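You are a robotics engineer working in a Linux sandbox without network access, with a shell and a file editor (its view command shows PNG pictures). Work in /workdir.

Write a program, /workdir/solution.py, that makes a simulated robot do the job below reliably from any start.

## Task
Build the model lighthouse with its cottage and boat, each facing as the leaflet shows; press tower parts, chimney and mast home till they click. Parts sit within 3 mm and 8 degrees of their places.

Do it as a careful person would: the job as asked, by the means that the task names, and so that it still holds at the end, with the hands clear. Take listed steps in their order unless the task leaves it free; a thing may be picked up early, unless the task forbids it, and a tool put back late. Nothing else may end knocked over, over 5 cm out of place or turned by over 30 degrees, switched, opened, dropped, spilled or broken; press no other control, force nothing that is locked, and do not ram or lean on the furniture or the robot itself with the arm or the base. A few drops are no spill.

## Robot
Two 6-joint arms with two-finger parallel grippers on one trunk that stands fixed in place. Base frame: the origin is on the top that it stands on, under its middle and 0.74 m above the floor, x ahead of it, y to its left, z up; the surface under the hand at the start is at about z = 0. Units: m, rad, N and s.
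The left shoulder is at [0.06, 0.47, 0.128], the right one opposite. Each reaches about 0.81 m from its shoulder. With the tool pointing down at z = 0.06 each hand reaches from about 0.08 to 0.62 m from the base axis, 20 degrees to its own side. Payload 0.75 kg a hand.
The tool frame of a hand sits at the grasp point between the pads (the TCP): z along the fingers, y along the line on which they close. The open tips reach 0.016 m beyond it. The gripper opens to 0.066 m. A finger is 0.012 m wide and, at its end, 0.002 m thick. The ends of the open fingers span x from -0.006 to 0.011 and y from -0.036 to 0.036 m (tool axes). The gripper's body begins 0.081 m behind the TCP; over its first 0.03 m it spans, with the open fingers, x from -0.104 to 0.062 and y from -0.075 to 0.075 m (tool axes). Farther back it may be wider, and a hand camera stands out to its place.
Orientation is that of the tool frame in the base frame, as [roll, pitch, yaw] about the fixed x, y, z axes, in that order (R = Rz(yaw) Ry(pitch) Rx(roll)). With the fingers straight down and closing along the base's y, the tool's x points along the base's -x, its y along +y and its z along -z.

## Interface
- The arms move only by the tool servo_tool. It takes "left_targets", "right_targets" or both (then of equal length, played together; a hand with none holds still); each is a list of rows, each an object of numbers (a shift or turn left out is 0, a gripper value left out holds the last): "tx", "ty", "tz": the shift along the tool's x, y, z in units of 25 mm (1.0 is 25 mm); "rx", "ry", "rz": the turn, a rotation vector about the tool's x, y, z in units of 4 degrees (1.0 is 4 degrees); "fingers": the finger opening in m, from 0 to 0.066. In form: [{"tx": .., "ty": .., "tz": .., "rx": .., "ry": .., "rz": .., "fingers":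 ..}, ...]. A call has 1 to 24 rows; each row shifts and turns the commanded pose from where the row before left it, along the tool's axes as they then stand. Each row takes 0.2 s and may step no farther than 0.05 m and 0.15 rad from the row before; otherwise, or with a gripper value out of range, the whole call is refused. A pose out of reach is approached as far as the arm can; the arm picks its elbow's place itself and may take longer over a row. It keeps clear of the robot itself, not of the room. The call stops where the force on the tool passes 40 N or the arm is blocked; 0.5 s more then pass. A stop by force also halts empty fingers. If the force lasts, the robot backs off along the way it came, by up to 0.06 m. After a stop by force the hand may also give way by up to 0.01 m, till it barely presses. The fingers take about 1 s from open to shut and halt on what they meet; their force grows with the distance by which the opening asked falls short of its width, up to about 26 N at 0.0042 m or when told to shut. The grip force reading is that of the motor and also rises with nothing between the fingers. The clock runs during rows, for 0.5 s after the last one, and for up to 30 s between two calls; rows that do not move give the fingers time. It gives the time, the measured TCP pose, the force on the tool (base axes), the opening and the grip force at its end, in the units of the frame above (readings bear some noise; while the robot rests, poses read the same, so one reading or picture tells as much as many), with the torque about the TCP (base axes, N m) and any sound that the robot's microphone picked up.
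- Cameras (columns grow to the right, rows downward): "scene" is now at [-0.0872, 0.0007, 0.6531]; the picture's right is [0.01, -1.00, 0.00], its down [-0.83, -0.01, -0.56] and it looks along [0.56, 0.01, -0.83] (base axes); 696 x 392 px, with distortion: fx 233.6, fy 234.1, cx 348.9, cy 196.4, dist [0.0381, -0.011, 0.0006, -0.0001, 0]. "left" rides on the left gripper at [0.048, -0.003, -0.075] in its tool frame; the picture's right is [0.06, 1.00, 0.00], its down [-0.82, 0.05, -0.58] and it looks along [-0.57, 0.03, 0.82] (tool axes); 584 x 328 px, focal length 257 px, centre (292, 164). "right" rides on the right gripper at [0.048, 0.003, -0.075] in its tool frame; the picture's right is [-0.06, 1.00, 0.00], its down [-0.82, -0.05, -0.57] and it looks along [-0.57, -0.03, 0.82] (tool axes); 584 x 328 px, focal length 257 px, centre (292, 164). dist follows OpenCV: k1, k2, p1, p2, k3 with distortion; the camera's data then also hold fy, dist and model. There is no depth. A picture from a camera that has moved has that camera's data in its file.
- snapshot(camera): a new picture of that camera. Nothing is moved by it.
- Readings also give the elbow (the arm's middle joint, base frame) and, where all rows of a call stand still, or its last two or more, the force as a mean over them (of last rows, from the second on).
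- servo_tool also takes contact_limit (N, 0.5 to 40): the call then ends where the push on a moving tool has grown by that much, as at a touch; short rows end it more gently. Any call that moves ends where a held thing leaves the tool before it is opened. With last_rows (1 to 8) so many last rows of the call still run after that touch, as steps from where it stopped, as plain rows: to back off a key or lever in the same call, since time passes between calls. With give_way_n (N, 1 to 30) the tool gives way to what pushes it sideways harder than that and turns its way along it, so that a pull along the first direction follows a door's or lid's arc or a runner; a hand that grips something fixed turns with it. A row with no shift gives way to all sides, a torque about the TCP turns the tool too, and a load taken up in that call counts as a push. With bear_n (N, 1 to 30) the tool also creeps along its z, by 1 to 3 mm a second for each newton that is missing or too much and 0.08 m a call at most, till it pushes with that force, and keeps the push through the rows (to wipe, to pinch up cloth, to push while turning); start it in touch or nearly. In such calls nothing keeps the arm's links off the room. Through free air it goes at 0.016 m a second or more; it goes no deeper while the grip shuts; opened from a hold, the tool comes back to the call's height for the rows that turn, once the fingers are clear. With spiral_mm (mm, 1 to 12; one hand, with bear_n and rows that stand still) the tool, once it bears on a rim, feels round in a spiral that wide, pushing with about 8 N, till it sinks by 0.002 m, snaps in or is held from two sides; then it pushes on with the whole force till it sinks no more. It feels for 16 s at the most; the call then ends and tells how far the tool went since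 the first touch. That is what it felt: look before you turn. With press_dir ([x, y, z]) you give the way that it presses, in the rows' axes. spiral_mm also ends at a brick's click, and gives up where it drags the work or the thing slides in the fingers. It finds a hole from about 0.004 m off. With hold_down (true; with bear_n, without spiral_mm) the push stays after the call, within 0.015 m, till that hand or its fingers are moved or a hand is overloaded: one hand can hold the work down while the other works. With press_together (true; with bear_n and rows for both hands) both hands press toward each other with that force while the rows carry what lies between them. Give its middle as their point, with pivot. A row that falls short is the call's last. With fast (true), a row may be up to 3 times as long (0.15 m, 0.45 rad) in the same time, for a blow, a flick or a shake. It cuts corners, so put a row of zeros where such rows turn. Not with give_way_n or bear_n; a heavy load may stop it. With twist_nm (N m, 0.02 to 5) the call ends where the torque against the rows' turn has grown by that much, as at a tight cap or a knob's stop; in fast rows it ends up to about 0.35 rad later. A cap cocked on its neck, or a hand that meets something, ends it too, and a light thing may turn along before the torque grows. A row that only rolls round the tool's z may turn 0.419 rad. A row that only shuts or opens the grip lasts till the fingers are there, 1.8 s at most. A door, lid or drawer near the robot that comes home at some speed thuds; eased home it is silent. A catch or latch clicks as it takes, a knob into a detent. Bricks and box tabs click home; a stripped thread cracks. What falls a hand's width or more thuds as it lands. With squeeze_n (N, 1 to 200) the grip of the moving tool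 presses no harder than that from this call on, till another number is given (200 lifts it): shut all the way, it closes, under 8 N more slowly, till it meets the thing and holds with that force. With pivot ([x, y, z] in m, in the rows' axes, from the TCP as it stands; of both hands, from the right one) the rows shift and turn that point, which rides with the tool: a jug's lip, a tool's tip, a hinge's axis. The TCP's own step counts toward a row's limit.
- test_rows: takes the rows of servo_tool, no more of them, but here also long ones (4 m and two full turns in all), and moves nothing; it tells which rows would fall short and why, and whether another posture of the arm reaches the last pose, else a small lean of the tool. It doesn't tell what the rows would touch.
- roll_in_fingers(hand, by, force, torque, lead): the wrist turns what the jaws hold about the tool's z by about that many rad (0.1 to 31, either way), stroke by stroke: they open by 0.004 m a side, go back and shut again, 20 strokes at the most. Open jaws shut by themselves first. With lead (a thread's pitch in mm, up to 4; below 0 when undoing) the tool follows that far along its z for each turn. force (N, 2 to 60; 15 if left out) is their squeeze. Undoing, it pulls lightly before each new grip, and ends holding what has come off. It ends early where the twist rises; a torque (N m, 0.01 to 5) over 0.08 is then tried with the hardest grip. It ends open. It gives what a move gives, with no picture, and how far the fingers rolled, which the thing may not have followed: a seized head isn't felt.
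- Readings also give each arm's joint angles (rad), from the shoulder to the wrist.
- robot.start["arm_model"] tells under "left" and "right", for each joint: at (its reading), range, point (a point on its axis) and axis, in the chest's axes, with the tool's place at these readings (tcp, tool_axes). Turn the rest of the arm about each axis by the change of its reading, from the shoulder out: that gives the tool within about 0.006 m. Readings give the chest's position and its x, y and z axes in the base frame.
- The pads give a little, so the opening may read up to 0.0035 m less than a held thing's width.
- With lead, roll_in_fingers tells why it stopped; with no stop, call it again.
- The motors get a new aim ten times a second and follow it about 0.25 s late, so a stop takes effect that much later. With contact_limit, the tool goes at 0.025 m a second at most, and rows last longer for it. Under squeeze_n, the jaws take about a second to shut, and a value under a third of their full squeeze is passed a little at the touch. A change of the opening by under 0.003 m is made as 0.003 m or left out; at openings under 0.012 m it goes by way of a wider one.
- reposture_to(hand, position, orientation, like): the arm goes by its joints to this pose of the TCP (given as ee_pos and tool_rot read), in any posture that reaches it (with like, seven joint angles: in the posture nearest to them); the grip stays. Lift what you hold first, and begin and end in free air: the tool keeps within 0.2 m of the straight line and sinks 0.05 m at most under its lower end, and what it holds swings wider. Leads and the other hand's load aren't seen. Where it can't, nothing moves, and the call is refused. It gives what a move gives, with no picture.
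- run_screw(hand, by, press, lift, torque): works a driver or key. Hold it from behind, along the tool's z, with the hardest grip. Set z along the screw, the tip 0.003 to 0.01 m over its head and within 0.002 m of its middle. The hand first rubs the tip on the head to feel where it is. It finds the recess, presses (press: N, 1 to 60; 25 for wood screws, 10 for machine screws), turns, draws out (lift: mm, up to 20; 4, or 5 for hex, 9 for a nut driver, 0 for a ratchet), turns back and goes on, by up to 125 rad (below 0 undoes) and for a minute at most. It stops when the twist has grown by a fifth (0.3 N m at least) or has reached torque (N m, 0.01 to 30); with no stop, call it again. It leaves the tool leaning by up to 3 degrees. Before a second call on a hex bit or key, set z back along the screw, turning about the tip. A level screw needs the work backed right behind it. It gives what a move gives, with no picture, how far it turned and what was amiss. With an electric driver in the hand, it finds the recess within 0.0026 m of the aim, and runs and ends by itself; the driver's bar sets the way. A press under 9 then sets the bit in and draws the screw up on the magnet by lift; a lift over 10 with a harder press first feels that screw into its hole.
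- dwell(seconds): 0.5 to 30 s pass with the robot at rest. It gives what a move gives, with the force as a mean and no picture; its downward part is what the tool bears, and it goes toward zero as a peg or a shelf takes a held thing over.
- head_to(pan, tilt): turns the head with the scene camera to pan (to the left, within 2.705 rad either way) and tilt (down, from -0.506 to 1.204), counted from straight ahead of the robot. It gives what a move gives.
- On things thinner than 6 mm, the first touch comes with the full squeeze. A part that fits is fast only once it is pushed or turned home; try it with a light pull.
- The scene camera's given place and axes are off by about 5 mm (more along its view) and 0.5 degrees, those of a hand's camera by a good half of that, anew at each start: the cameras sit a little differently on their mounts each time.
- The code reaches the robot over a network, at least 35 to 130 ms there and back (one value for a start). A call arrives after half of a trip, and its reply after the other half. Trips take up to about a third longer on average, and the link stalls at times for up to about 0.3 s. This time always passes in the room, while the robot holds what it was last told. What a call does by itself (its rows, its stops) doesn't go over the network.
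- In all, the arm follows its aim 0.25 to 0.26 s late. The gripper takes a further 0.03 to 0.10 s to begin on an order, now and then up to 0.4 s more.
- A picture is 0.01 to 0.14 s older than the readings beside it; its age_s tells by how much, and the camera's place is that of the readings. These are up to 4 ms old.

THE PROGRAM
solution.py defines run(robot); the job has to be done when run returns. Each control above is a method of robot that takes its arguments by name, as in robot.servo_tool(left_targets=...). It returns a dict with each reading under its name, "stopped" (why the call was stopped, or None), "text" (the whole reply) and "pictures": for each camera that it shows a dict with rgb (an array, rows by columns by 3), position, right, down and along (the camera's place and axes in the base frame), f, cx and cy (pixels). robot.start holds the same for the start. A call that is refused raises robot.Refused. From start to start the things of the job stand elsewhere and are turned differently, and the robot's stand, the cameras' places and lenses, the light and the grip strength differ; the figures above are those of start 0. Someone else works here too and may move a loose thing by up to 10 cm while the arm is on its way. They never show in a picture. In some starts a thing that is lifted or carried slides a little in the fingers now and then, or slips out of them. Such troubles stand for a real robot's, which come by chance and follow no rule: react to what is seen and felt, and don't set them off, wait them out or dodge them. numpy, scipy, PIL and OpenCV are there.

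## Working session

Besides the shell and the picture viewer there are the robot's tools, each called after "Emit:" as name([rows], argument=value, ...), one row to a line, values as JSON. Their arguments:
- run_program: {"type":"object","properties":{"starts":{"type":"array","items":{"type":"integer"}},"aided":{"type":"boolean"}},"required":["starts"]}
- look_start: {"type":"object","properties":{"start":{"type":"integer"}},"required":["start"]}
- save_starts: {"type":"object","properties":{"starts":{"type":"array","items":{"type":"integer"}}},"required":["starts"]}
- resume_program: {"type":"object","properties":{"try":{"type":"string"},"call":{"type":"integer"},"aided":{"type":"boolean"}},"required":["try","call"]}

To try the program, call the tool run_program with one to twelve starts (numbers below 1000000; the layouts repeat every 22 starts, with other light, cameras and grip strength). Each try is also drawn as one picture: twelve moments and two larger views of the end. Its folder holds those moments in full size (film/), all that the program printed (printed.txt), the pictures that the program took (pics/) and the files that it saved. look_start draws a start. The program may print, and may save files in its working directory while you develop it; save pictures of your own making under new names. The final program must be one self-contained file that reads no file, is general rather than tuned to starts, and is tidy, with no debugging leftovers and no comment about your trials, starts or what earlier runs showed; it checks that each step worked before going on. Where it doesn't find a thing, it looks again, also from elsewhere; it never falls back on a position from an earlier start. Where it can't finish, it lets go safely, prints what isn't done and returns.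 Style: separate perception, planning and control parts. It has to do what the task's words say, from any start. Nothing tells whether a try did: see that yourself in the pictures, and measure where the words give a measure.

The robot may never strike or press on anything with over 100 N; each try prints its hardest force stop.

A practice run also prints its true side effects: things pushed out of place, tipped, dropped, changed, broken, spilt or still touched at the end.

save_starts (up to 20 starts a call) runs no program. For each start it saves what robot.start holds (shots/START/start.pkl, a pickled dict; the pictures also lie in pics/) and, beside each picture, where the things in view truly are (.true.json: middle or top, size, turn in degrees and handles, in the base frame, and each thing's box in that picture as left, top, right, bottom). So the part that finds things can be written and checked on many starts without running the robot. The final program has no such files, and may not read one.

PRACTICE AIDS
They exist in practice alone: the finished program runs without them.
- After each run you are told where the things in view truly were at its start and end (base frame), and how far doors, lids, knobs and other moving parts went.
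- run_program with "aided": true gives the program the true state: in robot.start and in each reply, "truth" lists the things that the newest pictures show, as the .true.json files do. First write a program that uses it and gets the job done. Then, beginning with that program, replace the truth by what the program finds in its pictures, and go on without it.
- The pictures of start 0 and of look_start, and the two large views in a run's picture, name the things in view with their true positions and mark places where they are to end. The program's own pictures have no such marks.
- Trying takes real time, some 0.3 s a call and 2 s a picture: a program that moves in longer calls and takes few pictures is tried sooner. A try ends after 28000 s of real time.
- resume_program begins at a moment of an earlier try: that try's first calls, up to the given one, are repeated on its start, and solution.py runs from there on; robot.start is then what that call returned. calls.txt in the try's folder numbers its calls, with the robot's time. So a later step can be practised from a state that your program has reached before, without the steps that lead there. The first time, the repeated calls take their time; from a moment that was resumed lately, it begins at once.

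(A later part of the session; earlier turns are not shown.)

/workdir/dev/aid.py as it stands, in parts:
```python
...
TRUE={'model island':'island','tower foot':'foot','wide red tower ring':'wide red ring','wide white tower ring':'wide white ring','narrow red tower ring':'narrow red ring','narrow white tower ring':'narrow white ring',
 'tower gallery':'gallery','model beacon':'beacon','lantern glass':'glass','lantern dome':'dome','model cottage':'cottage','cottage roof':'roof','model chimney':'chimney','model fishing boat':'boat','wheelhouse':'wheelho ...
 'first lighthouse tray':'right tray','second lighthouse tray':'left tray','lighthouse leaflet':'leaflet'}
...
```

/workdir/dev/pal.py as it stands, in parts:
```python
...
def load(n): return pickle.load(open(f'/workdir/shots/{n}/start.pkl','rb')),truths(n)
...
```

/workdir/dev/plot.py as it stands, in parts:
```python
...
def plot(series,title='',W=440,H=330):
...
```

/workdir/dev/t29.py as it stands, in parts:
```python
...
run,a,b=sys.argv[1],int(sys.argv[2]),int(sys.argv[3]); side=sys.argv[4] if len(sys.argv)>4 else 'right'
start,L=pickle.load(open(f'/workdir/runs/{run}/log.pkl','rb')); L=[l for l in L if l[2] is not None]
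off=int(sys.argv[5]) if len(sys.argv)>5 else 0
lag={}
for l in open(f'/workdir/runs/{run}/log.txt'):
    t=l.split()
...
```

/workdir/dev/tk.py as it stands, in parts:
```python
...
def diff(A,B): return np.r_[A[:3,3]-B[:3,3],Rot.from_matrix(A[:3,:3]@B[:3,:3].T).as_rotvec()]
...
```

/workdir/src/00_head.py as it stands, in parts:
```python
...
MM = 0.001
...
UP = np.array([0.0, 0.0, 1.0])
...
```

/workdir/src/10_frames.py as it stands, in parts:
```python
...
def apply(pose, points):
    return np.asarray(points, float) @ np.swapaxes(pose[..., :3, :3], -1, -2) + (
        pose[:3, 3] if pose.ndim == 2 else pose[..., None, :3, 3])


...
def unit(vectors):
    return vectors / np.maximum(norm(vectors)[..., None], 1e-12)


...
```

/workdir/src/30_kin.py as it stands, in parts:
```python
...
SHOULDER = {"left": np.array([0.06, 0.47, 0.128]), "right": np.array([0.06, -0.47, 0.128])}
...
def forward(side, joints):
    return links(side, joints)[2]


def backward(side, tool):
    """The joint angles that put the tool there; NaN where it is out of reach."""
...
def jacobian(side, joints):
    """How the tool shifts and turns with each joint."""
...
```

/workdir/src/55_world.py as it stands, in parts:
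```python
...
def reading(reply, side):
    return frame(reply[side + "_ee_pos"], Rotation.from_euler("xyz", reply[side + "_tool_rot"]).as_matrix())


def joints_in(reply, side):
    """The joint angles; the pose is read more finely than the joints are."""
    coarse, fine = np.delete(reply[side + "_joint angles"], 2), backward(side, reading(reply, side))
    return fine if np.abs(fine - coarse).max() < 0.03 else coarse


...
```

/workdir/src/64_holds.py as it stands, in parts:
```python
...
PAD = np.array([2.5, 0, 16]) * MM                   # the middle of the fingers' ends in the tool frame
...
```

```bash
cd /workdir && grep -n "spiral\|bear_n" runs/01[1-5]*/solution.py | cut -c1-220; head -c 1500 runs/012_start0/calls.txt; echo; tail -30 runs/011_start0/printed.txt | cut -c1-220; cat dev/ed.py; cat dev/x6.py | head -30
```

```text
runs/011_start0/solution.py:918:            if reply["stopped"] or "bear_n" in options:
runs/012_start0/solution.py:918:            if reply["stopped"] or "bear_n" in options:
runs/013_start0/solution.py:918:            if reply["stopped"] or "bear_n" in options:
runs/013_start3/solution.py:918:            if reply["stopped"] or "bear_n" in options:
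runs/014_start3/solution.py:918:            if reply["stopped"] or "bear_n" in options:
runs/015_start3/solution.py:918:            if reply["stopped"] or "bear_n" in options:
1 1.8 s reposture_to
2 3.5 s reposture_to
3 3.5 s snapshot
4 6.1 s servo_tool
5 6.2 s snapshot
6 9.5 s servo_tool
7 9.6 s snapshot
8 11.5 s servo_tool
9 11.6 s snapshot
10 13.2 s servo_tool
11 13.3 s snapshot
12 14.8 s servo_tool
13 14.9 s snapshot
14 16.5 s servo_tool
15 17.7 s servo_tool
16 18.7 s servo_tool
17 19.9 s servo_tool
18 20.0 s snapshot
19 21.8 s servo_tool
20 23.2 s servo_tool
21 23.3 s snapshot
22 25.3 s servo_tool
23 25.4 s snapshot
24 27.1 s servo_tool
25 27.2 s snapshot
26 28.2 s servo_tool
27 29.4 s servo_tool
28 30.4 s servo_tool
29 31.4 s servo_tool
30 32.4 s servo_tool
31 33.4 s servo_tool
32 34.4 s servo_tool
33 35.3 s servo_tool
34 36.3 s servo_tool
35 37.3 s servo_tool
36 38.3 s servo_tool
37 39.3 s servo_tool
38 40.3 s servo_tool
39 41.3 s servo_tool
40 42.2 s servo_tool
41 43.2 s servo_tool
42 44.2 s servo_tool
43 45.2 s servo_tool
44 46.2 s servo_tool
45 47.2 s servo_tool
46 48.2 s servo_tool
47 48.3 s snapshot
48 49.8 s servo_tool
49 52.0 s servo_tool
50 52.1 s snapshot
51 54.8 s servo_tool
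52 54.9 s snapshot
53 56.6 s servo_tool
54 56.7 s snapshot
55 58.3 s servo_tool
56 59.5 s servo_tool
57 60.2 s servo_tool
58 61.6 s servo_tool
59 61.7 s snapshot
60 63.6 s servo_tool
61 65.4 s servo_tool
62 65.5 s snapshot
63 68.3 s servo_tool
64 68.3 s snapshot
65 69.7 s servo_tool
66 69.8 s snapshot
67 70.9 s servo_tool
68 71.9 s servo_tool
69 72.9 s servo_tool
70 73.9 s servo_tool
71 75.0 s servo_tool
72 76.1 s servo_tool
73 77.1 s servo_tool
74 78.1 s servo
   TRUE foot [0.444, -0.229, 0.028] 74.0 0 [0.004, 0.052]
 72 down     [-1.3 -1.6 -4.4 | -0.5 0.7 0.2] lag [ -1  -5 -16   0  -1   2] F [-9.2, -7.6, -0.3] op 0.0  
 73 down     [-0.6 -1.6 -3.8 | -0.4 0.1 -0.1] lag [ 3 -6 -3 -1 -3  4] F [1.9, 1.1, 4.4] op 0.0  
 74 settle   [-1.7 0.3 -1.1 | -0.5 0.3 0.3] lag [  0 -27  -7   8  -5  -4] F [-2.8, -2.9, -3.6] op 0.0  
 75 settle   [-2.0 1.0 -2.0 | 0.0 0.5 0.0] lag [ -5 -28   4   2  -8   7] F [8.4, 8.1, -0.9] op 0.0  
 76 settle   [1.3 -1.7 -1.8 | -0.1 -0.1 -0.6] lag [ -4 -30 -14   5  -4  -8] F [6.1, 6.5, -2.7] op 0.0  
 77 settle   [-0.1 -1.5 -2.3 | -0.3 0.2 0.0] lag [ -2 -31 -18   7   5  -6] F [1.1, 1.9, -6.8] op 0.0  
 78 settle   [-0.6 -0.6 -1.0 | 0.0 0.6 -0.4] lag [  4 -32 -16   2  -2   2] F [2.2, 1.2, -7.0] op 0.0  
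 look close 79 {'island': 0.86, 'wide red ring': 0.32, 'foot': 0.03} 0.25s
   TRUE wide red ring [0.584, -0.351, 0.026] 89.0 0 [0.004, 0.048]
   EST [ 0.503 -0.071  0.085] [ 0.504 -0.071  0.072]
 80 push     [-1.0 0.6 12.6 | 0.2 0.6 -0.5] lag [  2 -30 -11   1  -7  -1] F [7.1, 6.4, -2.5] op 0.0  
 81 push     [-0.4 1.0 13.1 | 0.4 0.4 -0.5] lag [  2 -27  -6   0 -10   0] F [5.9, 4.9, -1.3] op 0.0  
 82 push     [0.5 2.0 13.9 | 0.8 0.1 -0.6] lag [  2 -25  -3   1  -8  -2] F [9.4, 8.2, 0.1] op 0.0  
 83 push     [1.1 2.4 14.3 | 1.0 -0.1 -0.6] lag [  2 -22   1  -1  -9   0] F [7.6, 7.0, 0.8] op 0.0  
 84 push     [0.7 1.9 12.7 | 0.9 -0.1 -0.6] lag [  2 -20   1  -1 -13   1] F [2.9, 2.3, -0.1] op 0.0  
 85 push     [0.7 2.0 11.5 | 1.1 -0.3 -0.8] lag [  1 -16  -2   1  -9  -2] F [5.3, 4.9, 3.0] op 0.0  
 86 push     [1.1 2.2 10.5 | 1.1 -0.4 -0.7] lag [  2 -15   1  -2 -10   2] F [4.9, 3.9, 1.9] op 0.0  
 87 push     [1.4 2.2 10.1 | 1.3 -0.5 -0.7] lag [  2 -12   1  -2  -9   2] F [3.1, 2.9, 2.7] op 0.0  
 88 push     [1.0 1.3 7.7 | 1.3 -0.5 -0.8] lag [ 3 -9 -4 -1 -8  1] F [2.8, 2.5, 3.4] op 0.0  
 89 push     [1.0 1.2 6.9 | 1.3 -0.6 -0.8] lag [  3  -7  -2  -2 -11   1] F [1.9, 1.4, 3.0] op 0.0  
 90 push     [1.3 1.4 6.2 | 1.5 -0.7 -0.9] lag [  2  -4  -1  -1 -10   1] F [1.6, 0.7, 4.1] op 0.0  
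 91 push     [0.5 0.6 3.2 | 1.5 -0.8 -0.9] lag [ 2 -1 -8  0 -6 -1] F [0.5, 0.0, 4.4] op 0.0  
 look in 92 {'island': 0.85} 0.01s
   TRUE wide red ring [0.584, -0.351, 0.026] 89.0 0 [0.004, 0.048]
   TRUE island [0.52, -0.01, 0.02] 90.0 0 [0.0, 0.04]
 93 open     [1.0 1.0 1.1 | 1.3 -1.1 -0.9] lag [  1  -5 -12   9   3  -5] F [1.7, 1.2, 3.9] op 0.066  
 look after 95 {'wide red ring': 0.18} 0.17s
   TRUE wide red ring [0.584, -0.351, 0.026] 89.0 0 [0.004, 0.048]
   TRUE island [0.52, -0.01, 0.02] 90.0 0 [0.0, 0.04]
def sub(path,old,new,n=1):
    path='/workdir/'+(path if '/' in path else [f'src/{f}' for f in __import__('os').listdir('/workdir/src') if f.startswith(path)][0])
    s=open(path).read(); assert s.count(old)==n,(path,old,s.count(old)); open(path,'w').write(s.replace(old,new))
def between(path,start,end,new):
    path='/workdir/'+(path if '/' in path else [f'src/{f}' for f in __import__('os').listdir('/workdir/src') if f.startswith(path)][0])
    s=open(path).read(); assert s.count(start)==1,(start,s.count(start)); a=s.index(start); b=len(s) if end is None else s.index(end,a+1); open(path,'w').write(s[:a]+new+s[b:])
import pickle
def run(robot):
    w=World(robot.start); A={s:Arm(robot,w,s) for s in SIDES}; rng=np.random.default_rng(1); out=[]
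    S=Scout(robot,w,A); S.survey_table()
    for side,poses in (('right',[((.5,-.08,.13),42,22),((.5,-.08,.24),42,45)]),('left',[((.6,.02,.13),-40,45)])):
        R=S.call(side)
        for p,az,lean in poses:
            for v,(size,n,ease) in enumerate(((1,2,0),(1,3,1),(1,6,0),(1.6,3,0),(1.6,6,1),(.5,1,0))):
                q=R.tool.joints_for(frame(p+rng.normal(size=3)*.003,leaning(az*DEG,lean*DEG)))
                back=size*np.array([.012,.022,.018,.022,.022,.022])
                if v==0: R.travel(q-back)
                c=q+LAG_RISING; Q=[]
                for k in range(9):
                    sh=np.arange(1,n+1)/n; sh=1-(1-sh)**2 if ease else sh
                    b=back+(LAG_RISING-LAG_FALLING)*.5
                    R.send([c-b/2,c-b,c-b]+[c-b*(1-s) for s in sh]); Q.append((c.copy(),R.tool.joints.copy()))
                    if k<2: c=c+(q-R.tool.joints)
                D=[]
                for k in range(4): c=c+[0,.004,0,0,0,0]; R.send([c]); D.append(R.tool.joints.copy())
                out.append((side,p,v,q,np.array(Q),np.array(D))); pickle.dump(out,open('out.pkl','wb'))
    pickle.dump(out,open('out.pkl','wb'))
```

```bash
cd /workdir && ls runs/*/out.pkl; cat dev/lib.py | head -30; python3 - <<'E'
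import pickle,glob,numpy as np
f=sorted(glob.glob('/workdir/runs/*/out.pkl'))[-1]; print(f)
for side,p,v,q,Q,D in pickle.load(open(f,'rb'))[::2]:
    d=np.diff(np.vstack([Q[-1,1][None],D]),axis=0)*1e3
    print(side,p,v,'lag',((Q[-1,0]-Q[-1,1])*1e3).round().astype(int),'sh',d[:,1].round(1),'others',np.abs(d).sum(0)[[0,2,3,4,5]].round(1))
E
```

```text
runs/013_start0/out.pkl
runs/013_start3/out.pkl
runs/015_start3/out.pkl
runs/021_start0/out.pkl
"""loads src/*.py for offline work"""
import sys,glob,pickle,json,time,os
for _f in sorted(glob.glob('/workdir/src/*.py')): exec(compile(open(_f).read(),_f,'exec'))
exec(compile(open('/workdir/dev/aid.py').read(),'/workdir/dev/aid.py','exec'))
/workdir/runs/021_start0/out.pkl
right (0.5, -0.08, 0.13) 0 lag [  5 -11   4   1   0   4] sh [ 2.1 -0.9 11.2 -0.2] others [ 3.2 18.8  0.9 30.   7.3]
right (0.5, -0.08, 0.13) 2 lag [ 4 -8 -6  1  6  2] sh [2.1 6.5 3.8 9.2] others [ 1.  12.6  6.5 10.3  4.8]
right (0.5, -0.08, 0.13) 4 lag [  0 -13 -13   7   7  -3] sh [-0.4  3.5 -0.9  4.8] others [ 3.2 10.3  3.6 13.7  7.5]
right (0.5, -0.08, 0.24) 0 lag [  8  -6 -11  -8   4  15] sh [2.1 2.8 3.5 3.7] others [ 6.3  5.4 13.1  7.9 17.7]
right (0.5, -0.08, 0.24) 2 lag [ 5 -6  2  0 -5  5] sh [3.3 8.4 4.  7.8] others [ 4.5  6.8  8.5  7.3 12.9]
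right (0.5, -0.08, 0.24) 4 lag [-2 -8  2  9 -7 -9] sh [2.7 2.5 4.2 4.5] others [1.5 5.6 3.4 6.6 6.5]
left (0.6, 0.02, 0.13) 0 lag [ -1  -4 -16   2   7  -2] sh [6.2 4.9 5.  3. ] others [ 0.9 11.2  2.8 18.8  4.9]
left (0.6, 0.02, 0.13) 2 lag [  1  -3 -21   0  13   2] sh [ 1.2  4.1  3.7 16.2] others [ 1.2 32.7  1.2 20.5  1.8]
left (0.6, 0.02, 0.13) 4 lag [  3   1 -34  -4  23   4] sh [ 2.   8.9 -0.1  4.3] others [ 2.2  6.2  9.1 11.7  8.7]
```

```bash
cd /workdir && cat dev/x2.py | head -40; echo ------; cat dev/x3.py | head -40; echo -----; cat dev/x4.py | head -30; cat dev/plot.py
```

```text
def run(robot):
    robot=Spy(robot); w=World(robot.start); L,R=Arm(robot,w,'left'),Arm(robot,w,'right')
    goto(L,frame([.36,.36,.3],leaning(-30*DEG,30*DEG)))
    P=frame([.5,-.08,.14],leaning(42*DEG,32*DEG)); goto(R,shifted(P,[0,0,.06])); goto(R,P)
    out=[]
    for j,d,n in ((0,.001,14),(1,.0025,24),(2,.002,22),(3,.003,16),(4,.002,16)):
        q0=R.tool.joints_for(P); R.follow([q0-.03*np.eye(6)[j]*(-1 if j==1 else 1)]); R.follow([q0],pace=.01)
        c=R.tool.joints+np.array([0,-.016,-.005,0,-.002,0]); R.send([forward('right',c)]*2)
        for s in [1]*n+[-1]*(2*n)+[1]*n:
            c=c+s*d*np.eye(6)[j]; r=R.send([forward('right',c)]); out.append((j,c,R.tool.joints.copy(),np.r_[r['right_contact_force'],r['right_wrist_torque']]))
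    pickle.dump(out,open('out.pkl','wb'))
------
def run(robot):
    robot=Spy(robot); w=World(robot.start); A={s:Arm(robot,w,s) for s in SIDES}; rng=np.random.default_rng(1)
    out=[]
    for side,poses in (('right',[((.5,-.08,.14),42,32),((.48,-.1,.25),42,52),((.5,-.25,.13),20,30)]),('left',[((.54,.05,.14),-40,48),((.52,.25,.13),-20,36)])):
        s=1 if side=='right' else -1; R=A[side]
        goto(A['left' if s>0 else 'right'],frame([.4,.38*s,.3],leaning(-20*s*DEG,35*DEG)))
        for p,az,lean in poses:
            for rep in range(3):
                for v,(gain,slant) in enumerate(((1,0),(.6,0),(1,1),(.6,1))):
                    P=frame(p+rng.normal(size=3)*.003,leaning(az*DEG,lean*DEG)); q=R.tool.joints_for(P)
                    d=(q-R.tool.joints_for(shifted(P,[0,0,.003])))
                    if slant: d=np.array([.0015,.005,np.sign(d[2])*max(abs(d[2]),.003),d[3],np.sign(d[4])*max(abs(d[4]),.003),d[5]])
                    R.jump(R.tool.joints_for(shifted(P,[rng.uniform(-.02,.015),rng.uniform(-.015,.015),.07])))
                    R.follow([q-7*d],pace=.012); goal=q-7*d; E=[]
                    for k in range(8):
                        nxt=q-(6-k)*d if k<7 else R.tool.joints_for(shifted(P,[0,0,-.003]))
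                        c=R.commanded()+nxt-goal+(gain if k else 1)*(goal-R.tool.joints); goal=nxt
                        R.send(R.sweep(R.commanded(),c,.004)); e=difference(R.tool.placed(),forward(side,goal)); B=turn(2,az*DEG).T; E.append(np.r_[B@e[:3]/MM,B@e[3:]/DEG])
                    out.append((side,p,v,np.array(E))); pickle.dump(out,open('out.pkl','wb'))
    pickle.dump(out,open('out.pkl','wb'))
-----
def run(robot):
    robot=Spy(robot); t=time.time()
    try:
        w=World(robot.start); A={s:Arm(robot,w,s) for s in SIDES}; S=Scout(robot,w,A)
        S.survey_table(); print({k:(v.pose[:2,3].round(3).tolist(),round(np.degrees(heading(v.pose)))) for k,v in w.things.items()},robot.n,round(time.time()-t))
        shots=S.survey_kit()
        print([{k[:3]:round(v,2) for k,v in s.qualities.items()} for s in shots])
        print('island error',six(difference(w.things['island'].placed(),true_pose(robot.truth['island']))),robot.n,round(time.time()-t),robot.log[-2][2]['time'])
    finally: robot.save()
import numpy as np,cv2
COL=[(200,0,0),(0,0,220),(0,150,0),(0,140,220),(180,0,180),(120,120,0),(0,0,0)]
def plot(series,title='',W=440,H=330):
    im=np.full((H,W,3),255,'u1'); X=np.concatenate([np.ravel(s[0]) for s in series]); Y=np.concatenate([np.ravel(s[1]) for s in series])
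    x0,x1,y0,y1=X.min(),X.max(),Y.min(),Y.max(); x1+=1e-9; y1+=1e-9
    P=lambda x,y:(int(40+(x-x0)/(x1-x0)*(W-50)),int(H-20-(y-y0)/(y1-y0)*(H-40)))
    def ticks(a,b):
        s=10**np.floor(np.log10((b-a)/4)); s*=5 if (b-a)/s>20 else 2 if (b-a)/s>10 else 1; return np.arange(np.ceil(a/s),b/s)*s
    for x in ticks(x0,x1): cv2.line(im,P(x,y0),P(x,y1),(225,)*3); cv2.putText(im,'%g'%round(x,3),(P(x,y0)[0]-8,H-5),0,.35,(0,0,0))
    for y in ticks(y0,y1): cv2.line(im,P(x0,y),P(x1,y),(225,)*3); cv2.putText(im,'%g'%round(y,3),(2,P(x0,y)[1]+3),0,.35,(0,0,0))
    for k,s in enumerate(series):
        p=[P(x,y) for x,y in zip(s[0],s[1])]
        if len(s)<3: cv2.polylines(im,[np.array(p)],False,COL[k%7],1,cv2.LINE_AA)
        for q in p: cv2.circle(im,q,1,COL[k%7],-1)
    cv2.putText(im,title,(45,13),0,.45,(0,0,0)); return im
```

```bash
cd /workdir && python3 - <<'E'
import pickle,numpy as np,cv2
exec(open('dev/plot.py').read())
o=pickle.load(open('runs/013_start0/out.pkl','rb')); ims=[]
print(len(o),len(o[0]))
for j in range(5):
    R=[x for x in o if x[0]==j]; C=np.array([x[1] for x in R]); Q=np.array([x[2] for x in R]); n=np.arange(len(R))
    ims.append(plot([(n,(Q[:,k]-Q[0,k])*1e3) for k in range(6)]+[(n,(C[:,j]-Q[0,j])*1e3)],'joint %d'%j,W=640,H=400))
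ims.append(ims[0]*0+255)
cv2.imwrite('pics/a.png',np.vstack([np.hstack(ims[i:i+2]) for i in (0,2,4)]))
E
```

```text
368 4
```

View /workdir/pics/a.png

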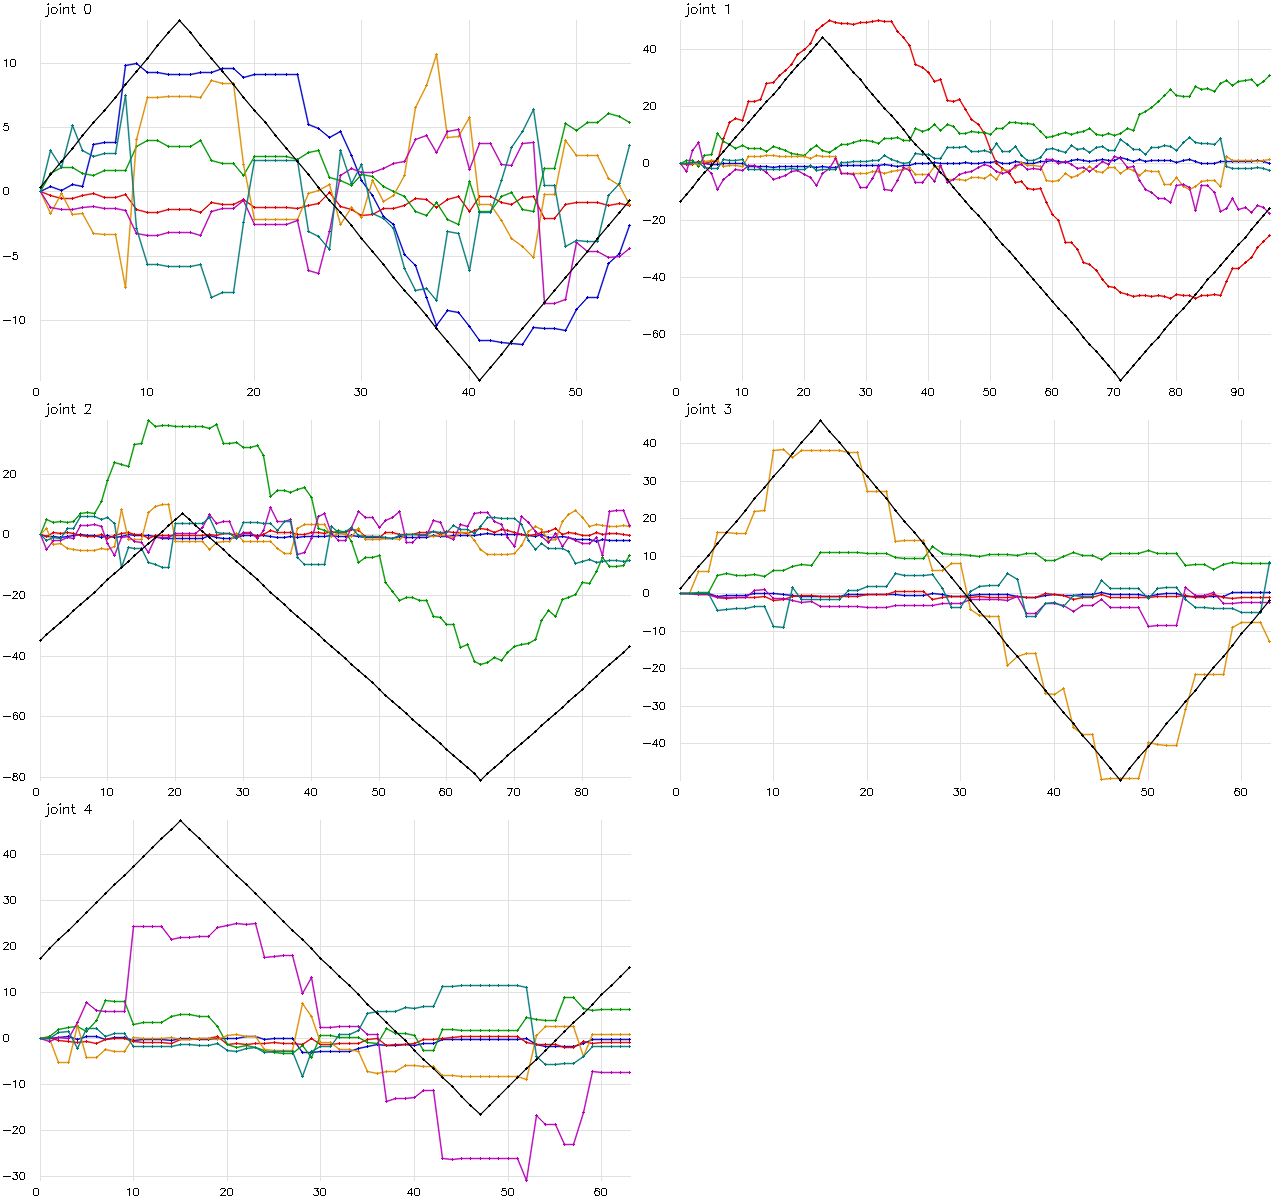

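```bash
cd /workdir && python3 - <<'E'
exec(open('/workdir/dev/lib.py').read())
start,L=pickle.load(open('runs/023_start0/log.pkl','rb')); L=[l for l in L if l[2] is not None]
D=[]
for i,(n,kw,r) in enumerate(L[:650]):
    if 'right_joint angles' in r:
        c=np.delete(r['right_joint angles'],2); f=backward('right',reading(r,'right')); D.append(f-c)
        if 403<=i+1<=416: print(i+1,(c*1e3).round().astype(int),((f-c)*1e3).round(1),r['right_ee_pos'],r['right_tool_rot'],r['right_joint angles'][2], 'L',r['left_joint angles'],r['left_ee_pos'])
D=np.array(D)*1e3; print(np.nanmean(D,0).round(1),np.nanstd(D,0).round(1))
E
```

```text
404 [ 738  492 1031    2 1054 -176] [-0.6  1.   0.6 -0.5  0.7  1. ] [0.5044, -0.066, 0.209] [-3.034, 0.553, -2.199] 0.0 L [-0.003, -0.265, 0.0, 1.557, 0.009, 1.292, -0.005] [0.4331, 0.4696, 0.3461]
405 [ 738  497 1030    2 1063 -176] [-0.5 -0.4  0.4 -0.2 -1.4  1.6] [0.5038, -0.0664, 0.2066] [-3.037, 0.544, -2.201] 0.0 L [-0.003, -0.265, 0.0, 1.557, 0.009, 1.292, -0.005] [0.4331, 0.4696, 0.3461]
406 [ 737  496 1044    3 1044 -178] [-0.5  0.3  0.7  0.8 -2.6 -0.9] [0.5048, -0.0658, 0.2031] [-3.035, 0.55, -2.197] 0.0 L [-0.003, -0.265, 0.0, 1.557, 0.009, 1.292, -0.005] [0.4331, 0.4696, 0.3461]
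408 [ 737  496 1044    3 1044 -180] [-0.8  0.3  0.7  1.  -2.6  0.7] [0.5049, -0.0659, 0.2031] [-3.035, 0.55, -2.197] 0.0 L [-0.003, -0.265, 0.0, 1.557, 0.009, 1.292, -0.005] [0.4331, 0.4696, 0.3461]
409 [ 737  494 1063    2 1023 -178] [-0.3  0.4  0.  -0.7 -0.5 -0.2] [0.5051, -0.066, 0.1988] [-3.032, 0.552, -2.196] 0.0 L [-0.003, -0.265, 0.0, 1.557, 0.009, 1.292, -0.005] [0.4331, 0.4696, 0.3461]
410 [ 737  494 1065    0 1023 -178] [-0.2 -1.1  0.9  1.2 -1.8 -0.1] [0.5048, -0.0662, 0.1987] [-3.032, 0.552, -2.196] 0.0 L [-0.003, -0.265, 0.0, 1.557, 0.009, 1.292, -0.005] [0.4331, 0.4696, 0.3461]
411 [ 737  494 1066    0 1023 -178] [-0.4 -0.9 -0.2  0.9 -0.  -0.3] [0.5047, -0.0665, 0.1984] [-3.032, 0.55, -2.196] 0.0 L [-0.003, -0.265, 0.0, 1.557, 0.009, 1.292, -0.005] [0.4331, 0.4696, 0.3461]
412 [ 737  492 1066   -2 1028 -175] [-0.6  0.6 -0.   0.9 -0.5  0.5] [0.5044, -0.0674, 0.1982] [-3.033, 0.546, -2.2] 0.0 L [-0.003, -0.265, 0.0, 1.557, 0.009, 1.292, -0.005] [0.4331, 0.4696, 0.3461]
413 [ 737  492 1066   -3 1028 -168] [-0.  -0.8  1.2 -1.7 -2.4  1.2] [0.5046, -0.0676, 0.1987] [-3.033, 0.548, -2.206] 0.0 L [-0.003, -0.265, 0.0, 1.557, 0.009, 1.292, -0.005] [0.4331, 0.4696, 0.3461]
414 [ 737  492 1061   -2 1035 -173] [ 0.3  0.   0.4  0.6 -1.1  1.9] [0.5038, -0.0673, 0.1997] [-3.035, 0.545, -2.203] 0.0 L [-0.003, -0.265, 0.0, 1.557, 0.009, 1.292, -0.005] [0.4331, 0.4696, 0.3461]
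415 [ 737  489 1058    3 1031 -178] [ 0.1  0.7 -2.8 -0.2  1.3 -0.2] [0.5042, -0.0661, 0.2038] [-3.033, 0.555, -2.196] 0.0 L [-0.003, -0.265, 0.0, 1.557, 0.009, 1.292, -0.005] [0.4331, 0.4696, 0.3461]
416 [ 737  487 1059    3 1025 -182] [-0.5 -0.3  0.2  1.7 -0.8  1.3] [0.5046, -0.0658, 0.2048] [-3.032, 0.562, -2.194] 0.0 L [-0.003, -0.265, 0.0, 1.557, 0.009, 1.292, -0.005] [0.4331, 0.4696, 0.3461]
[-0.1 -0.2  0.5  0.5 -1.   0.4] [0.7 0.8 1.4 1.3 1.3 1.4]
```

```bash
cd /workdir && cat > dev/t30.py <<'E'
exec(open('/workdir/dev/lib.py').read())
run,a,b=sys.argv[1],int(sys.argv[2]),int(sys.argv[3]); side=sys.argv[4] if len(sys.argv)>4 else 'right'
start,L=pickle.load(open(f'/workdir/runs/{run}/log.pkl','rb')); L=[l for l in L if l[2] is not None]
lag={}
for l in open(f'/workdir/runs/{run}/log.txt'):
    t=l.split()
    if 'lag' in t: i=t.index('lag'); lag[int(t[0])]=(t[1],np.array(t[i+1:i+7],float),l[l.find('rel'):].split(']')[0] if 'rel' in l else '')
last=None
for n in range(a,b+1):
    r=L[n-1][2]
    if n in lag:
        q=joints_in(r,side); tau=jacobian(side,q).T@np.r_[r[side+'_contact_force'],r[side+'_wrist_torque']]
        print(n,lag[n][0][:5].ljust(5),'dq',' '.join('%3d'%v for v in (q-(q if last is None else last))[:5]*1e3),'| lag',' '.join('%3d'%v for v in lag[n][1][:5]),'| tau',' '.join('%5.2f'%v for v in tau[:5]),lag[n][2],r.get('heard') or ''); last=q
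E
python3 dev/t30.py 023_start0 399 460
```

```text
399 creep dq   0   0   0   0   0 | lag   1 -39   6   3 -12 | tau -0.27 -0.99 -4.63 -0.13 -3.59 rel[-9.4 -11.0 51.6 
400 creep dq   0  11  21   2 -32 | lag   2  -9  -3   2  -6 | tau -0.25  0.36  2.14 -0.04  1.81 rel[-6.3 -8.6 39.6 
401 creep dq   2  13   0  -1 -17 | lag   1  -4  -7   4  -6 | tau -0.20 -0.60  0.75 -0.01  1.04 rel[-3.9 -4.8 33.1 
402 creep dq   1  20  -2  -2 -21 | lag   1  -4 -10   8  -2 | tau -0.81 -1.32 -0.22 -0.31  0.52 rel[0.3 -0.5 23.9 
404 creep dq   0   4   4   6  -5 | lag  -1  -4 -14   4   3 | tau  0.28 -0.24  1.72  0.01  1.49 rel[-0.1 0.6 20.1 
405 creep dq   0   3  -1   0   6 | lag  -3  -9  -4   3 -11 | tau -0.05 -0.21  0.73 -0.10  0.81 rel[-0.9 0.1 17.7 
406 creep dq   0   0  14   1 -20 | lag  -2 -29  -2   0  -8 | tau  0.02 -0.75 -3.29 -0.10 -2.45 rel[0.4 0.7 14.2 
408 creep dq   0   0   0   0   0 | lag  -1 -32   9   0 -19 | tau  0.30 -0.75 -2.59 -0.05 -1.79 rel[0.5 0.5 14.2 
409 creep dq   0  -1  18  -2 -18 | lag  -1 -33   0   0  -8 | tau -0.01  0.01 -3.61  0.10 -2.90 rel[0.9 0.3 9.9 
410 creep dq   0  -1   2   0  -1 | lag   0 -34  -3   0  -2 | tau  0.05 -0.49 -4.24  0.08 -3.32 rel[0.6 0.1 9.8 
411 creep dq   0   0   0   0   1 | lag   0 -35  -7   0   0 | tau -0.15  1.00 -2.13  0.01 -2.38 rel[0.5 -0.2 9.5 
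412 creep dq   0   0   0  -2   4 | lag   0 -36 -10   0  -1 | tau  0.20  1.95 -0.93  0.14 -1.60 rel[0.0 -1.1 9.2 
413 creep dq   0  -1   1  -3  -1 | lag   1 -35 -15   4   1 | tau -0.17  2.74  1.05  0.04 -0.32 rel[0.2 -1.3 9.7 
414 creep dq   0   0  -5   3   8 | lag   1 -36 -13   4  -5 | tau -0.36  2.96  1.09 -0.18 -0.42 rel[-0.7 -1.0 10.8 
415 creep dq   0  -2  -6   4  -1 | lag   1 -35  -8   0  -6 | tau  0.21  1.25 -1.97 -0.04 -2.04 rel[-0.1 0.3 14.9 
416 creep dq   0  -2   3   1  -8 | lag   2 -31  -9  -3   0 | tau -0.26  0.24 -3.54 -0.15 -2.95 rel[0.5 0.6 15.9 
417 lower dq   0   3   1  -5   0 | lag   3  -8  -8   0   1 | tau  0.05  0.43  2.23  0.12  1.69 rel[1.3 -0.1 13.2 
418 lower dq   1   3   3   0  -2 | lag   2 -12  -4   2   0 | tau -0.04  0.09  2.16  0.04  1.69 rel[0.8 0.6 10.1 
419 lower dq   0   0   2   0   0 | lag   1 -27   4   4  -7 | tau  0.15 -1.07 -2.96 -0.11 -2.04 rel[0.4 0.5 9.4 
420 cmd   dq   0   0  -4   1   6 | lag   0 -19  -1  -1  -6 | tau -0.24  1.97  3.79 -0.04  2.29 rel[-0.2 0.6 10.6 
421 creep dq   0   0 -18   0  21 | lag  -1 -20  -6  -2  -4 | tau  0.09  2.09  3.14  0.03  1.70 rel[-1.1 0.2 16.0 
422 creep dq   0   1 -18  -2  12 | lag  -1 -21 -12  -2   2 | tau  0.51  1.40  2.57  0.21  1.52 rel[-0.3 0.5 21.0 
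424 creep dq  -4   0   0   0   0 | lag  -1 -23  -4   0  -5 | tau  0.15 -0.54 -1.12 -0.02 -0.70 rel[1.5 -1.5 21.4 
425 creep dq   0   0  14   0 -16 | lag   0 -28  -3   0  -3 | tau -0.11  0.06 -2.67 -0.04 -2.19 rel[2.1 -1.2 17.3 
426 creep dq   0   0   3   0  -3 | lag   2 -31   5   0 -10 | tau  0.08 -1.46 -3.72  0.00 -2.47 rel[2.5 -1.5 16.1 
428 creep dq   0  -1  20   1 -21 | lag   4 -33   2   1  -2 | tau  0.29 -1.70 -4.69  0.03 -3.15 rel[2.4 -1.1 10.8 
429 creep dq   3  -2   5  -1   0 | lag   3 -34  -1   2   0 | tau  0.38 -0.21 -3.95  0.12 -3.24 rel[0.4 -0.2 10.2 
430 creep dq   1   1  -1   2   2 | lag   2 -36  -2   0   0 | tau -0.15  0.26 -3.39 -0.11 -3.15 rel[-0.7 0.9 9.8 
431 creep dq   0   0   1  -4   4 | lag   1 -37  -5   2  -4 | tau -0.45  0.55 -2.99 -0.07 -2.62 rel[-1.2 -0.4 9.2 
432 creep dq   0  -2   0   4  -6 | lag   0 -36  -7   0   0 | tau  0.19  0.50 -3.56  0.00 -3.10 rel[-0.9 1.0 11.6 
433 creep dq   0   0   0   0   0 | lag  -1 -36  -9  -1   1 | tau  0.44  0.66 -2.08  0.05 -1.98 rel[-1.2 1.2 11.6 
434 creep dq   0  -1   0  -5   0 | lag  -2 -35 -12   3   4 | tau -0.24  1.32 -1.73 -0.01 -2.08 rel[-0.4 0.2 11.8 
435 lower dq   0   1   1   0   0 | lag  -3 -35  -6   6  -2 | tau -0.09  0.06 -3.95  0.04 -3.23 rel[-0.4 0.1 10.6 
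436 lower dq   0   0   0   6  -2 | lag  -5 -36   1   3  -9 | tau  0.31 -0.47 -3.34  0.00 -2.48 rel[-0.9 1.3 10.6 
437 lower dq  -4   0   3   1  -3 | lag  -2 -36   6   2 -13 | tau  0.33 -0.90 -3.72  0.02 -2.61 rel[0.6 -0.5 9.7 
438 cmd   dq   0  -1   4   2  -1 | lag   0 -18 -10  -2   1 | tau  0.47  1.14  1.47  0.16  0.63 rel[-0.0 -0.6 8.9 
439 creep dq   0   0 -26  -4  28 | lag   3 -16 -17  -4   4 | tau -0.27  1.45  2.94 -0.03  1.79 rel[0.0 -1.6 16.4 
440 creep dq   0   0 -25  -6  20 | lag   4  -5 -19   0   6 | tau  0.29  1.67  4.12  0.15  2.78 rel[1.0 -1.9 24.5 
442 creep dq   0   1  -2   0  -2 | lag   0  -6  -6   4  -2 | tau -0.48 -1.19 -1.03 -0.07 -0.27 rel[1.4 -1.1 24.8 
443 creep dq   0  -1  10   0  -8 | lag   0  -6   0   6  -8 | tau  0.09 -2.46 -1.74 -0.09 -0.43 rel[0.9 -0.8 22.2 
444 creep dq   0   1  15   2 -15 | lag   0  -7   2   7  -9 | tau -0.09 -2.06 -1.22 -0.09 -0.08 rel[1.0 -0.7 16.6 
446 creep dq   0  -1  22   4 -23 | lag   0  -8  -4   9   0 | tau -0.44 -2.18 -1.78 -0.24 -0.50 rel[0.5 0.3 11.0 
447 lower dq   0   0   5   2  -3 | lag   0  -9   0   6  -5 | tau -0.37 -2.27 -1.68 -0.17 -0.51 rel[0.1 0.3 9.3 
448 lower dq   0   0   4   0  -3 | lag   0 -10   5   6 -11 | tau -0.29 -2.44 -2.09 -0.11 -0.62 rel[0.0 0.3 7.7 
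449 lower dq   0   1   7   0  -6 | lag   0 -13   9   6 -15 | tau -0.15 -2.90 -1.88 -0.15 -0.26 rel[0.2 0.0 4.6 
450 lower dq   0   0   7   6 -16 | lag   1 -28  14   0 -11 | tau  0.17 -2.69 -4.39 -0.03 -2.47 rel[0.9 1.7 2.9 pop
451 lower dq   0 -10  19  -1 -18 | lag   1 -20   5  -2   0 | tau  0.49 -3.56 -5.54  0.21 -3.05 rel[0.6 0.8 2.8 
452 lower dq   0   0  -2  -2   6 | lag   1  -3   7  -1  -1 | tau -0.79 -2.34  0.80 -0.08  1.37 rel[-0.0 0.5 2.6 
453 cmd   dq   0   0   1   2   1 | lag   2   2   9   5   3 | tau -0.05 -5.19 -3.39 -0.01 -0.97 rel[-1.0 0.7 2.4 
454 cmd   dq   0   0   4   4   1 | lag   2   8   9   0   9 | tau -0.92 -6.35 -2.90 -0.19 -0.11 rel[-2.0 0.4 1.3 snap
455 cmd   dq   0   0  -4  -1   5 | lag   0 -20  -1   1  -5 | tau  0.39  0.94  2.57  0.12  1.57 rel[-2.4 0.6 1.9 
456 grip  dq   0   0  -6   0   5 | lag   0 -20   4   0 -10 | tau -0.04  1.91  3.97 -0.07  2.40  
457 creep dq   0   0  -9  -1  12 | lag  -1 -21   0   1  -9 | tau  0.40  1.63  3.60  0.04  2.22  
458 creep dq   0   0 -15   0  12 | lag  -1 -21  -4   0  -4 | tau  0.27 -0.02 -1.07  0.14 -0.75  
459 creep dq   0   0  -9   0  12 | lag  -1 -21 -18  -1   5 | tau  0.05  2.41  2.54  0.00  1.04  
460 creep dq   0   1 -35   0  34 | lag  -1 -21 -13  -3  -1 | tau -0.19  2.52  2.69 -0.07  1.15  
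```

```bash
cd /workdir && python3 - <<'E'
exec(open('/workdir/dev/lib.py').read())
np.set_printoptions(linewidth=200,suppress=True)
for side,p,v,q,Q,D in pickle.load(open('runs/021_start0/out.pkl','rb')):
    X=apply(forward(side,np.vstack([Q[-1,1][None],D])),PAD[None]/2)[:,0]; rad=unit((X[0]-SHOULDER[side])*(1,1,0)); tan=np.cross(UP,rad); d=(X[1:]-X[0])/MM
    print(side[0],p[2],v,'rad',(d@rad).round(1),'tan',(d@tan).round(1),'z',d[:,2].round(1))
o=pickle.load(open('runs/013_start0/out.pkl','rb')); R=[x for x in o if x[0]==1]; Q=np.array([x[2] for x in R]); X=apply(forward('right',Q),PAD[None]/2)[:,0]; rad=unit((X[0]-SHOULDER['right'])*(1,1,0)); tan=np.cross(UP,rad); d=(X-X[0])/MM
print((d@rad)[:50].round(1)); print((d@tan)[:50].round(1)); print(d[:50,2].round(1))
E
```

```text
r 0.13 0 rad [-1.  -1.5 -3.4 -2.9] tan [0.9 0.8 1.5 1.5] z [ -2.4  -5.1 -11.  -10.9]
r 0.13 1 rad [-0.7 -1.  -2.3 -1.7] tan [1.  3.3 3.  3.3] z [ -1.6  -2.   -8.3 -10.4]
r 0.13 2 rad [-1.1 -1.6 -2.  -1.4] tan [0.5 0.6 0.5 0.5] z [ -3.6  -7.3  -9.  -13.5]
r 0.13 3 rad [-1.6 -1.9 -1.8 -3.8] tan [0.3 0.2 0.8 0.2] z [ -2.7  -3.8  -6.3 -12.8]
r 0.13 4 rad [ 0.2 -0.3 -1.  -1.5] tan [0.1 0.3 1.2 1.8] z [-0.4 -2.8 -4.5 -7.4]
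r 0.13 5 rad [-0.7 -1.5 -1.5 -1.3] tan [1.3 1.  1.1 1.8] z [-0.3 -1.4 -3.2 -6.4]
r 0.24 0 rad [0.4 0.7 0.5 1.2] tan [0.9 0.7 0.9 1.8] z [-1.4 -3.5 -6.3 -7.9]
r 0.24 1 rad [-0.4  0.5  0.8  1.8] tan [-0.4 -0.3 -0.3  0.2] z [ -3.4  -6.7  -8.7 -10.7]
r 0.24 2 rad [0.2 1.  1.2 1.8] tan [ 0.1 -0.   0.3  1.3] z [ -2.8  -7.3 -10.  -14.2]
r 0.24 3 rad [-0.7 -1.  -1.1  0.1] tan [0.6 1.4 1.8 1.7] z [ -3.6  -6.4 -13.7 -13.7]
r 0.24 4 rad [0.2 0.5 0.1 0.5] tan [-0.1 -0.2  0.1 -0.3] z [ -2.   -4.   -7.9 -10.6]
r 0.24 5 rad [-1.5 -1.2 -0.2  0.5] tan [0.4 0.6 0.6 1.1] z [ -2.7  -5.6  -5.3 -11.4]
l 0.13 0 rad [-1.  -1.1 -0.9 -0.7] tan [-0.1 -0.1 -0.2 -0.2] z [ -4.5  -8.3 -12.1 -12.6]
l 0.13 1 rad [ 0.5  0.5 -0.1 -0.5] tan [ 0.   0.  -0.8 -0.7] z [ 0.5 -2.3 -6.2 -7.5]
l 0.13 2 rad [-1.  -0.7 -1.5 -0.8] tan [ 0.1 -0.  -0.2 -0.1] z [ -3.5  -6.4 -11.1 -15.7]
l 0.13 3 rad [-1.8 -1.8 -1.9 -1.8] tan [-0.9 -1.4 -1.5 -1.6] z [ -4.7  -8.3 -10.9 -12.3]
l 0.13 4 rad [ 0.  -0.8 -1.1 -0.5] tan [0.1 0.4 0.1 0. ] z [-1.2 -7.5 -8.  -9.8]
l 0.13 5 rad [-0.1 -0.7 -1.3 -1.4] tan [-0.6 -1.4 -1.5 -1.3] z [ -0.6  -3.8  -8.3 -13.1]
[ 0.   0.2 -1.  -1.  -0.5 -0.1 -0.9 -0.9 -1.  -1.  -1.1 -1.2 -1.2 -1.1 -0.6 -0.7 -0.6 -0.7 -0.6 -0.7 -0.4 -0.8 -0.7 -1.1 -1.3 -2.2 -1.7 -1.7 -1.8 -1.2 -1.2 -1.6 -2.2 -1.2 -1.2 -1.7 -2.3 -2.  -2.1
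 -1.9 -2.5 -2.5 -2.9 -2.3 -2.3 -2.  -2.1 -2.3 -2.4 -2.6]
[ 0.  -0.1  0.1  0.1  0.  -0.1 -0.  -0.1 -0.2 -0.2 -0.1 -0.3 -0.3 -0.3 -0.3 -0.4 -0.3 -0.3 -0.2 -0.3 -0.3 -0.4 -0.4 -0.3 -0.4 -0.4 -1.  -1.  -1.  -0.9 -0.9 -0.8 -0.8 -0.8 -0.8 -1.  -0.7 -0.5 -0.6
 -0.6 -0.6 -0.1 -0.1 -0.9 -0.9 -0.8 -0.8 -0.8 -0.7 -0.7]
[  0.    0.   -0.6  -0.8  -1.1  -1.2  -3.6  -7.6 -10.7 -11.2 -11.2 -14.7 -14.7 -15.2 -17.9 -18.6 -19.7 -20.6 -21.4 -23.5 -24.3 -26.1 -29.  -29.7 -30.8 -31.2 -31.1 -31.1 -31.1 -31.3 -31.3 -31.8 -32.2
 -31.6 -31.7 -30.  -29.  -27.2 -24.5 -23.4 -23.1 -21.6 -21.7 -17.7 -17.3 -16.9 -14.9 -13.3 -12.2 -10.5]
```

```bash
cd /workdir && sed -n '/== .* pick beacon/,/back off/p' runs/023_start0/log.txt | grep "look\|grip\|==" | cut -c1-150 | head -20; python3 - <<'E'
exec(open('/workdir/dev/lib.py').read())
start,L=pickle.load(open('runs/023_start0/log.pkl','rb')); L=[l for l in L if l[2] is not None]
for n in (615,652):
    print([t for t in L[n-1][2]['truth'] if TRUE.get(t['name']) in('beacon',)])
print(L[614][2].keys()); print(TRUE)
E
cat dev/aid.py | head -50; cat up.py
```

```text
== 539 pick beacon right exact w15 lean 35 at [ 0.637 -0.316  0.036] q [ 0.19  0.67  1.33  0.48  0.73 -1.04]
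    540 grip e[-1.6 1.2 0.1] lag -2 -32 -8 -2 0 1 F 6 5 -0 op 31.4 
  look 543 r islan 0.76 st 0.96 dome 0.79 beaco 0.86  err[0.4 -2.1 -0.0] tilt 0/0
  look 546 r st 0.92 beaco 0.85  err[0.4 -2.1 0.0] tilt 0/0
  look 550 r st 0.93 dome 0.79 beaco 0.83  err[0.4 -2.1 0.0] tilt 0/0
  look 555 r beaco 0.72  err[0.4 -2.1 0.0] tilt 0/0
    561 grip e[-0.9 0.2 -2.6] lag 1 -33 -8 0 -1 -2 F 10 1 -0 op 13.6 
  look 567 r beaco 0.70  err[0.3 -1.9 0.5] tilt 0/1
== 567 fit beacon right exact w15 lean 33 at [ 0.505 -0.088  0.246] q [ 0.73  0.47  0.97  0.    1.14 -0.16]
  look 570 r beaco 0.84 galle 0.75  err[-0.9 -2.3 0.7] tilt 2/3
  look 575 r beaco 0.77 galle 0.72  err[-1.1 -2.8 0.1] tilt 5/1
  look 579 r beaco 0.76 galle 0.72  err[-1.6 -2.9 0.4] tilt 4/0
  look 586 r beaco 0.76 galle 0.70  err[-1.1 -2.6 0.4] tilt 5/1
  look 590 r beaco 0.80 galle 0.73  err[-1.7 -2.5 -0.1] tilt 4/0
  look 601 r beaco 0.73 galle 0.71  err[-2.0 -2.5 0.8] tilt 4/0
  look 605 r beaco 0.81 galle 0.75  err[-2.0 -2.9 0.8] tilt 4/0
  look 615 r beaco 0.78 galle 0.72  err[-1.6 -2.6 0.3] tilt 4/0
  look 619 r beaco 0.79 galle 0.73  err[-1.4 -2.2 0.1] tilt 4/0
  look 626 r beaco 0.77 galle 0.71  err[-1.2 -2.8 0.2] tilt 4/0
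  look 630 r beaco 0.79 galle 0.75  err[-1.6 -2.3 1.0] tilt 4/0
[{'name': 'model beacon', 'centre': [0.505, -0.075, 0.254], 'size': [0.015, 0.015, 0.026], 'yaw': 94.0, 'tilt': 4, 'foot_top_z': [0.24, 0.267]}]
[{'name': 'model beacon', 'centre': [0.503, -0.076, 0.233], 'size': [0.015, 0.015, 0.026], 'yaw': 100.0, 'tilt': 0, 'foot_top_z': [0.221, 0.246]}]
dict_keys(['stopped', 'taken', 'truth', 'pictures'])
{'model island': 'island', 'tower foot': 'foot', 'wide red tower ring': 'wide red ring', 'wide white tower ring': 'wide white ring', 'narrow red tower ring': 'narrow red ring', 'narrow white tower ring': 'narrow white ring', 'tower gallery': 'gallery', 'model beacon': 'beacon', 'lantern glass': 'glass', 'lantern dome': 'dome', 'model cottage': 'cottage', 'cottage roof': 'roof', 'model chimney': 'chimney', 'model fishing boat': 'boat', 'wheelhouse': 'wheelhouse', 'model mast': 'mast', 'first lighthouse tray': 'right tray', 'second lighthouse tray': 'left tray', 'lighthouse leaflet': 'leaflet'}
np.set_printoptions(suppress=True, precision=3, linewidth=190)
TRUE={'model island':'island','tower foot':'foot','wide red tower ring':'wide red ring','wide white tower ring':'wide white ring','narrow red tower ring':'narrow red ring','narrow white tower ring':'narrow white ring',
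 'tower gallery':'gallery','model beacon':'beacon','lantern glass':'glass','lantern dome':'dome','model cottage':'cottage','cottage roof':'roof','model chimney':'chimney','model fishing boat':'boat','wheelhouse':'wheelhouse','model mast':'mast',
 'first lighthouse tray':'right tray','second lighthouse tray':'left tray','lighthouse leaflet':'leaflet'}
def true_pose(t):
    c=np.array(t['centre'])
    if t['tilt']>45:
        R=turn(2,t['yaw']*DEG)@turn(0,np.pi/2); return frame(c-R[:,2]*t['size'][2]/2,R)
    return frame([c[0],c[1],t['foot_top_z'][0]],turn(2,t['yaw']*DEG))
def draw(view,bodies,ks=None,s=2,crop=None,rot=True,gamma=.8):
    im=cv2.resize((255*(view.image[...,::-1]/255)**gamma).clip(0,255).astype('u1'),None,fx=s,fy=s,interpolation=cv2.INTER_CUBIC)
    for k in (range(len(bodies)) if ks is None else ks):
        o=view.outline([bodies[k]]+bodies[:k]+bodies[k+1:],250)
        if o is None: continue
        for p in (view.pixels(apply(bodies[k][1],o.points))+.5)*s-.5: cv2.circle(im,(int(round(p[0]*4)),int(round(p[1]*4))),3,(0,255,0),-1,cv2.LINE_AA,2)
    if crop is not None:
        x0,y0,w,h=crop; x0=int(np.clip(x0,0,view.size[0]-w)); y0=int(np.clip(y0,0,view.size[1]-h)); im=im[int(y0*s):int(y0*s)+int(h*s),int(x0*s):int(x0*s)+int(w*s)]
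    return np.ascontiguousarray(im[::-1,::-1] if rot else im)
def sheet(ims,c,name='/workdir/pics/a.png'):
    H=max(i.shape[0] for i in ims);W=max(i.shape[1] for i in ims)
    ims=[np.pad(i,((0,H-i.shape[0]),(0,W-i.shape[1]),(0,0))) for i in ims]
    while len(ims)%c: ims.append(ims[0]*0)
    cv2.imwrite(name,np.vstack([np.hstack(ims[i:i+c]) for i in range(0,len(ims),c)]))
def label(im,text):
    for k,t in enumerate(text.split('\n')): cv2.putText(im,t,(4,16+16*k),0,.5,(0,0,0),3,cv2.LINE_AA); cv2.putText(im,t,(4,16+16*k),0,.5,(0,255,255),1,cv2.LINE_AA)
    return im
def six(d): return '[%s | %s]'%(' '.join('%.1f'%v for v in d[:3]/MM),' '.join('%.1f'%v for v in d[3:]/DEG))
import cv2,sys,numpy as np
# usage: up.py scale cols [r] files...
a=sys.argv[1:]; s=float(a[0]); c=int(a[1]); a=a[2:]; rot=False
if a[0]=='r': rot=True; a=a[1:]
ims=[]
for f in a:
    crop=None
    if ':' in f: f,crop=f.split(':'); crop=[int(x) for x in crop.split(',')]
    im=cv2.imread(f)
    if crop: im=im[crop[1]:crop[3],crop[0]:crop[2]]
    if rot: im=im[::-1,::-1]
    ims.append(cv2.resize(im,None,fx=s,fy=s,interpolation=cv2.INTER_CUBIC if s>1 else cv2.INTER_AREA))
H=max(i.shape[0] for i in ims);W=max(i.shape[1] for i in ims)
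ims=[np.pad(i,((0,H-i.shape[0]),(0,W-i.shape[1]),(0,0))) for i in ims]
while len(ims)%c: ims.append(ims[0]*0)
cv2.imwrite('/workdir/pics/a.png',np.vstack([np.hstack(ims[i:i+c]) for i in range(0,len(ims),c)]))
```

```bash
cd /workdir && ls runs/023_start0/pics | head -5; python3 up.py 2 2 runs/023_start0/v0567.jpg:290,60,590,340 runs/023_start0/v0579.jpg:290,60,590,340 runs/023_start0/v0550.jpg:290,60,590,340 runs/023_start0/v0652.jpg:290,60,590,340
```

```text
000_left.json
000_left.png
000_right.json
000_right.png
000_scene.json
```

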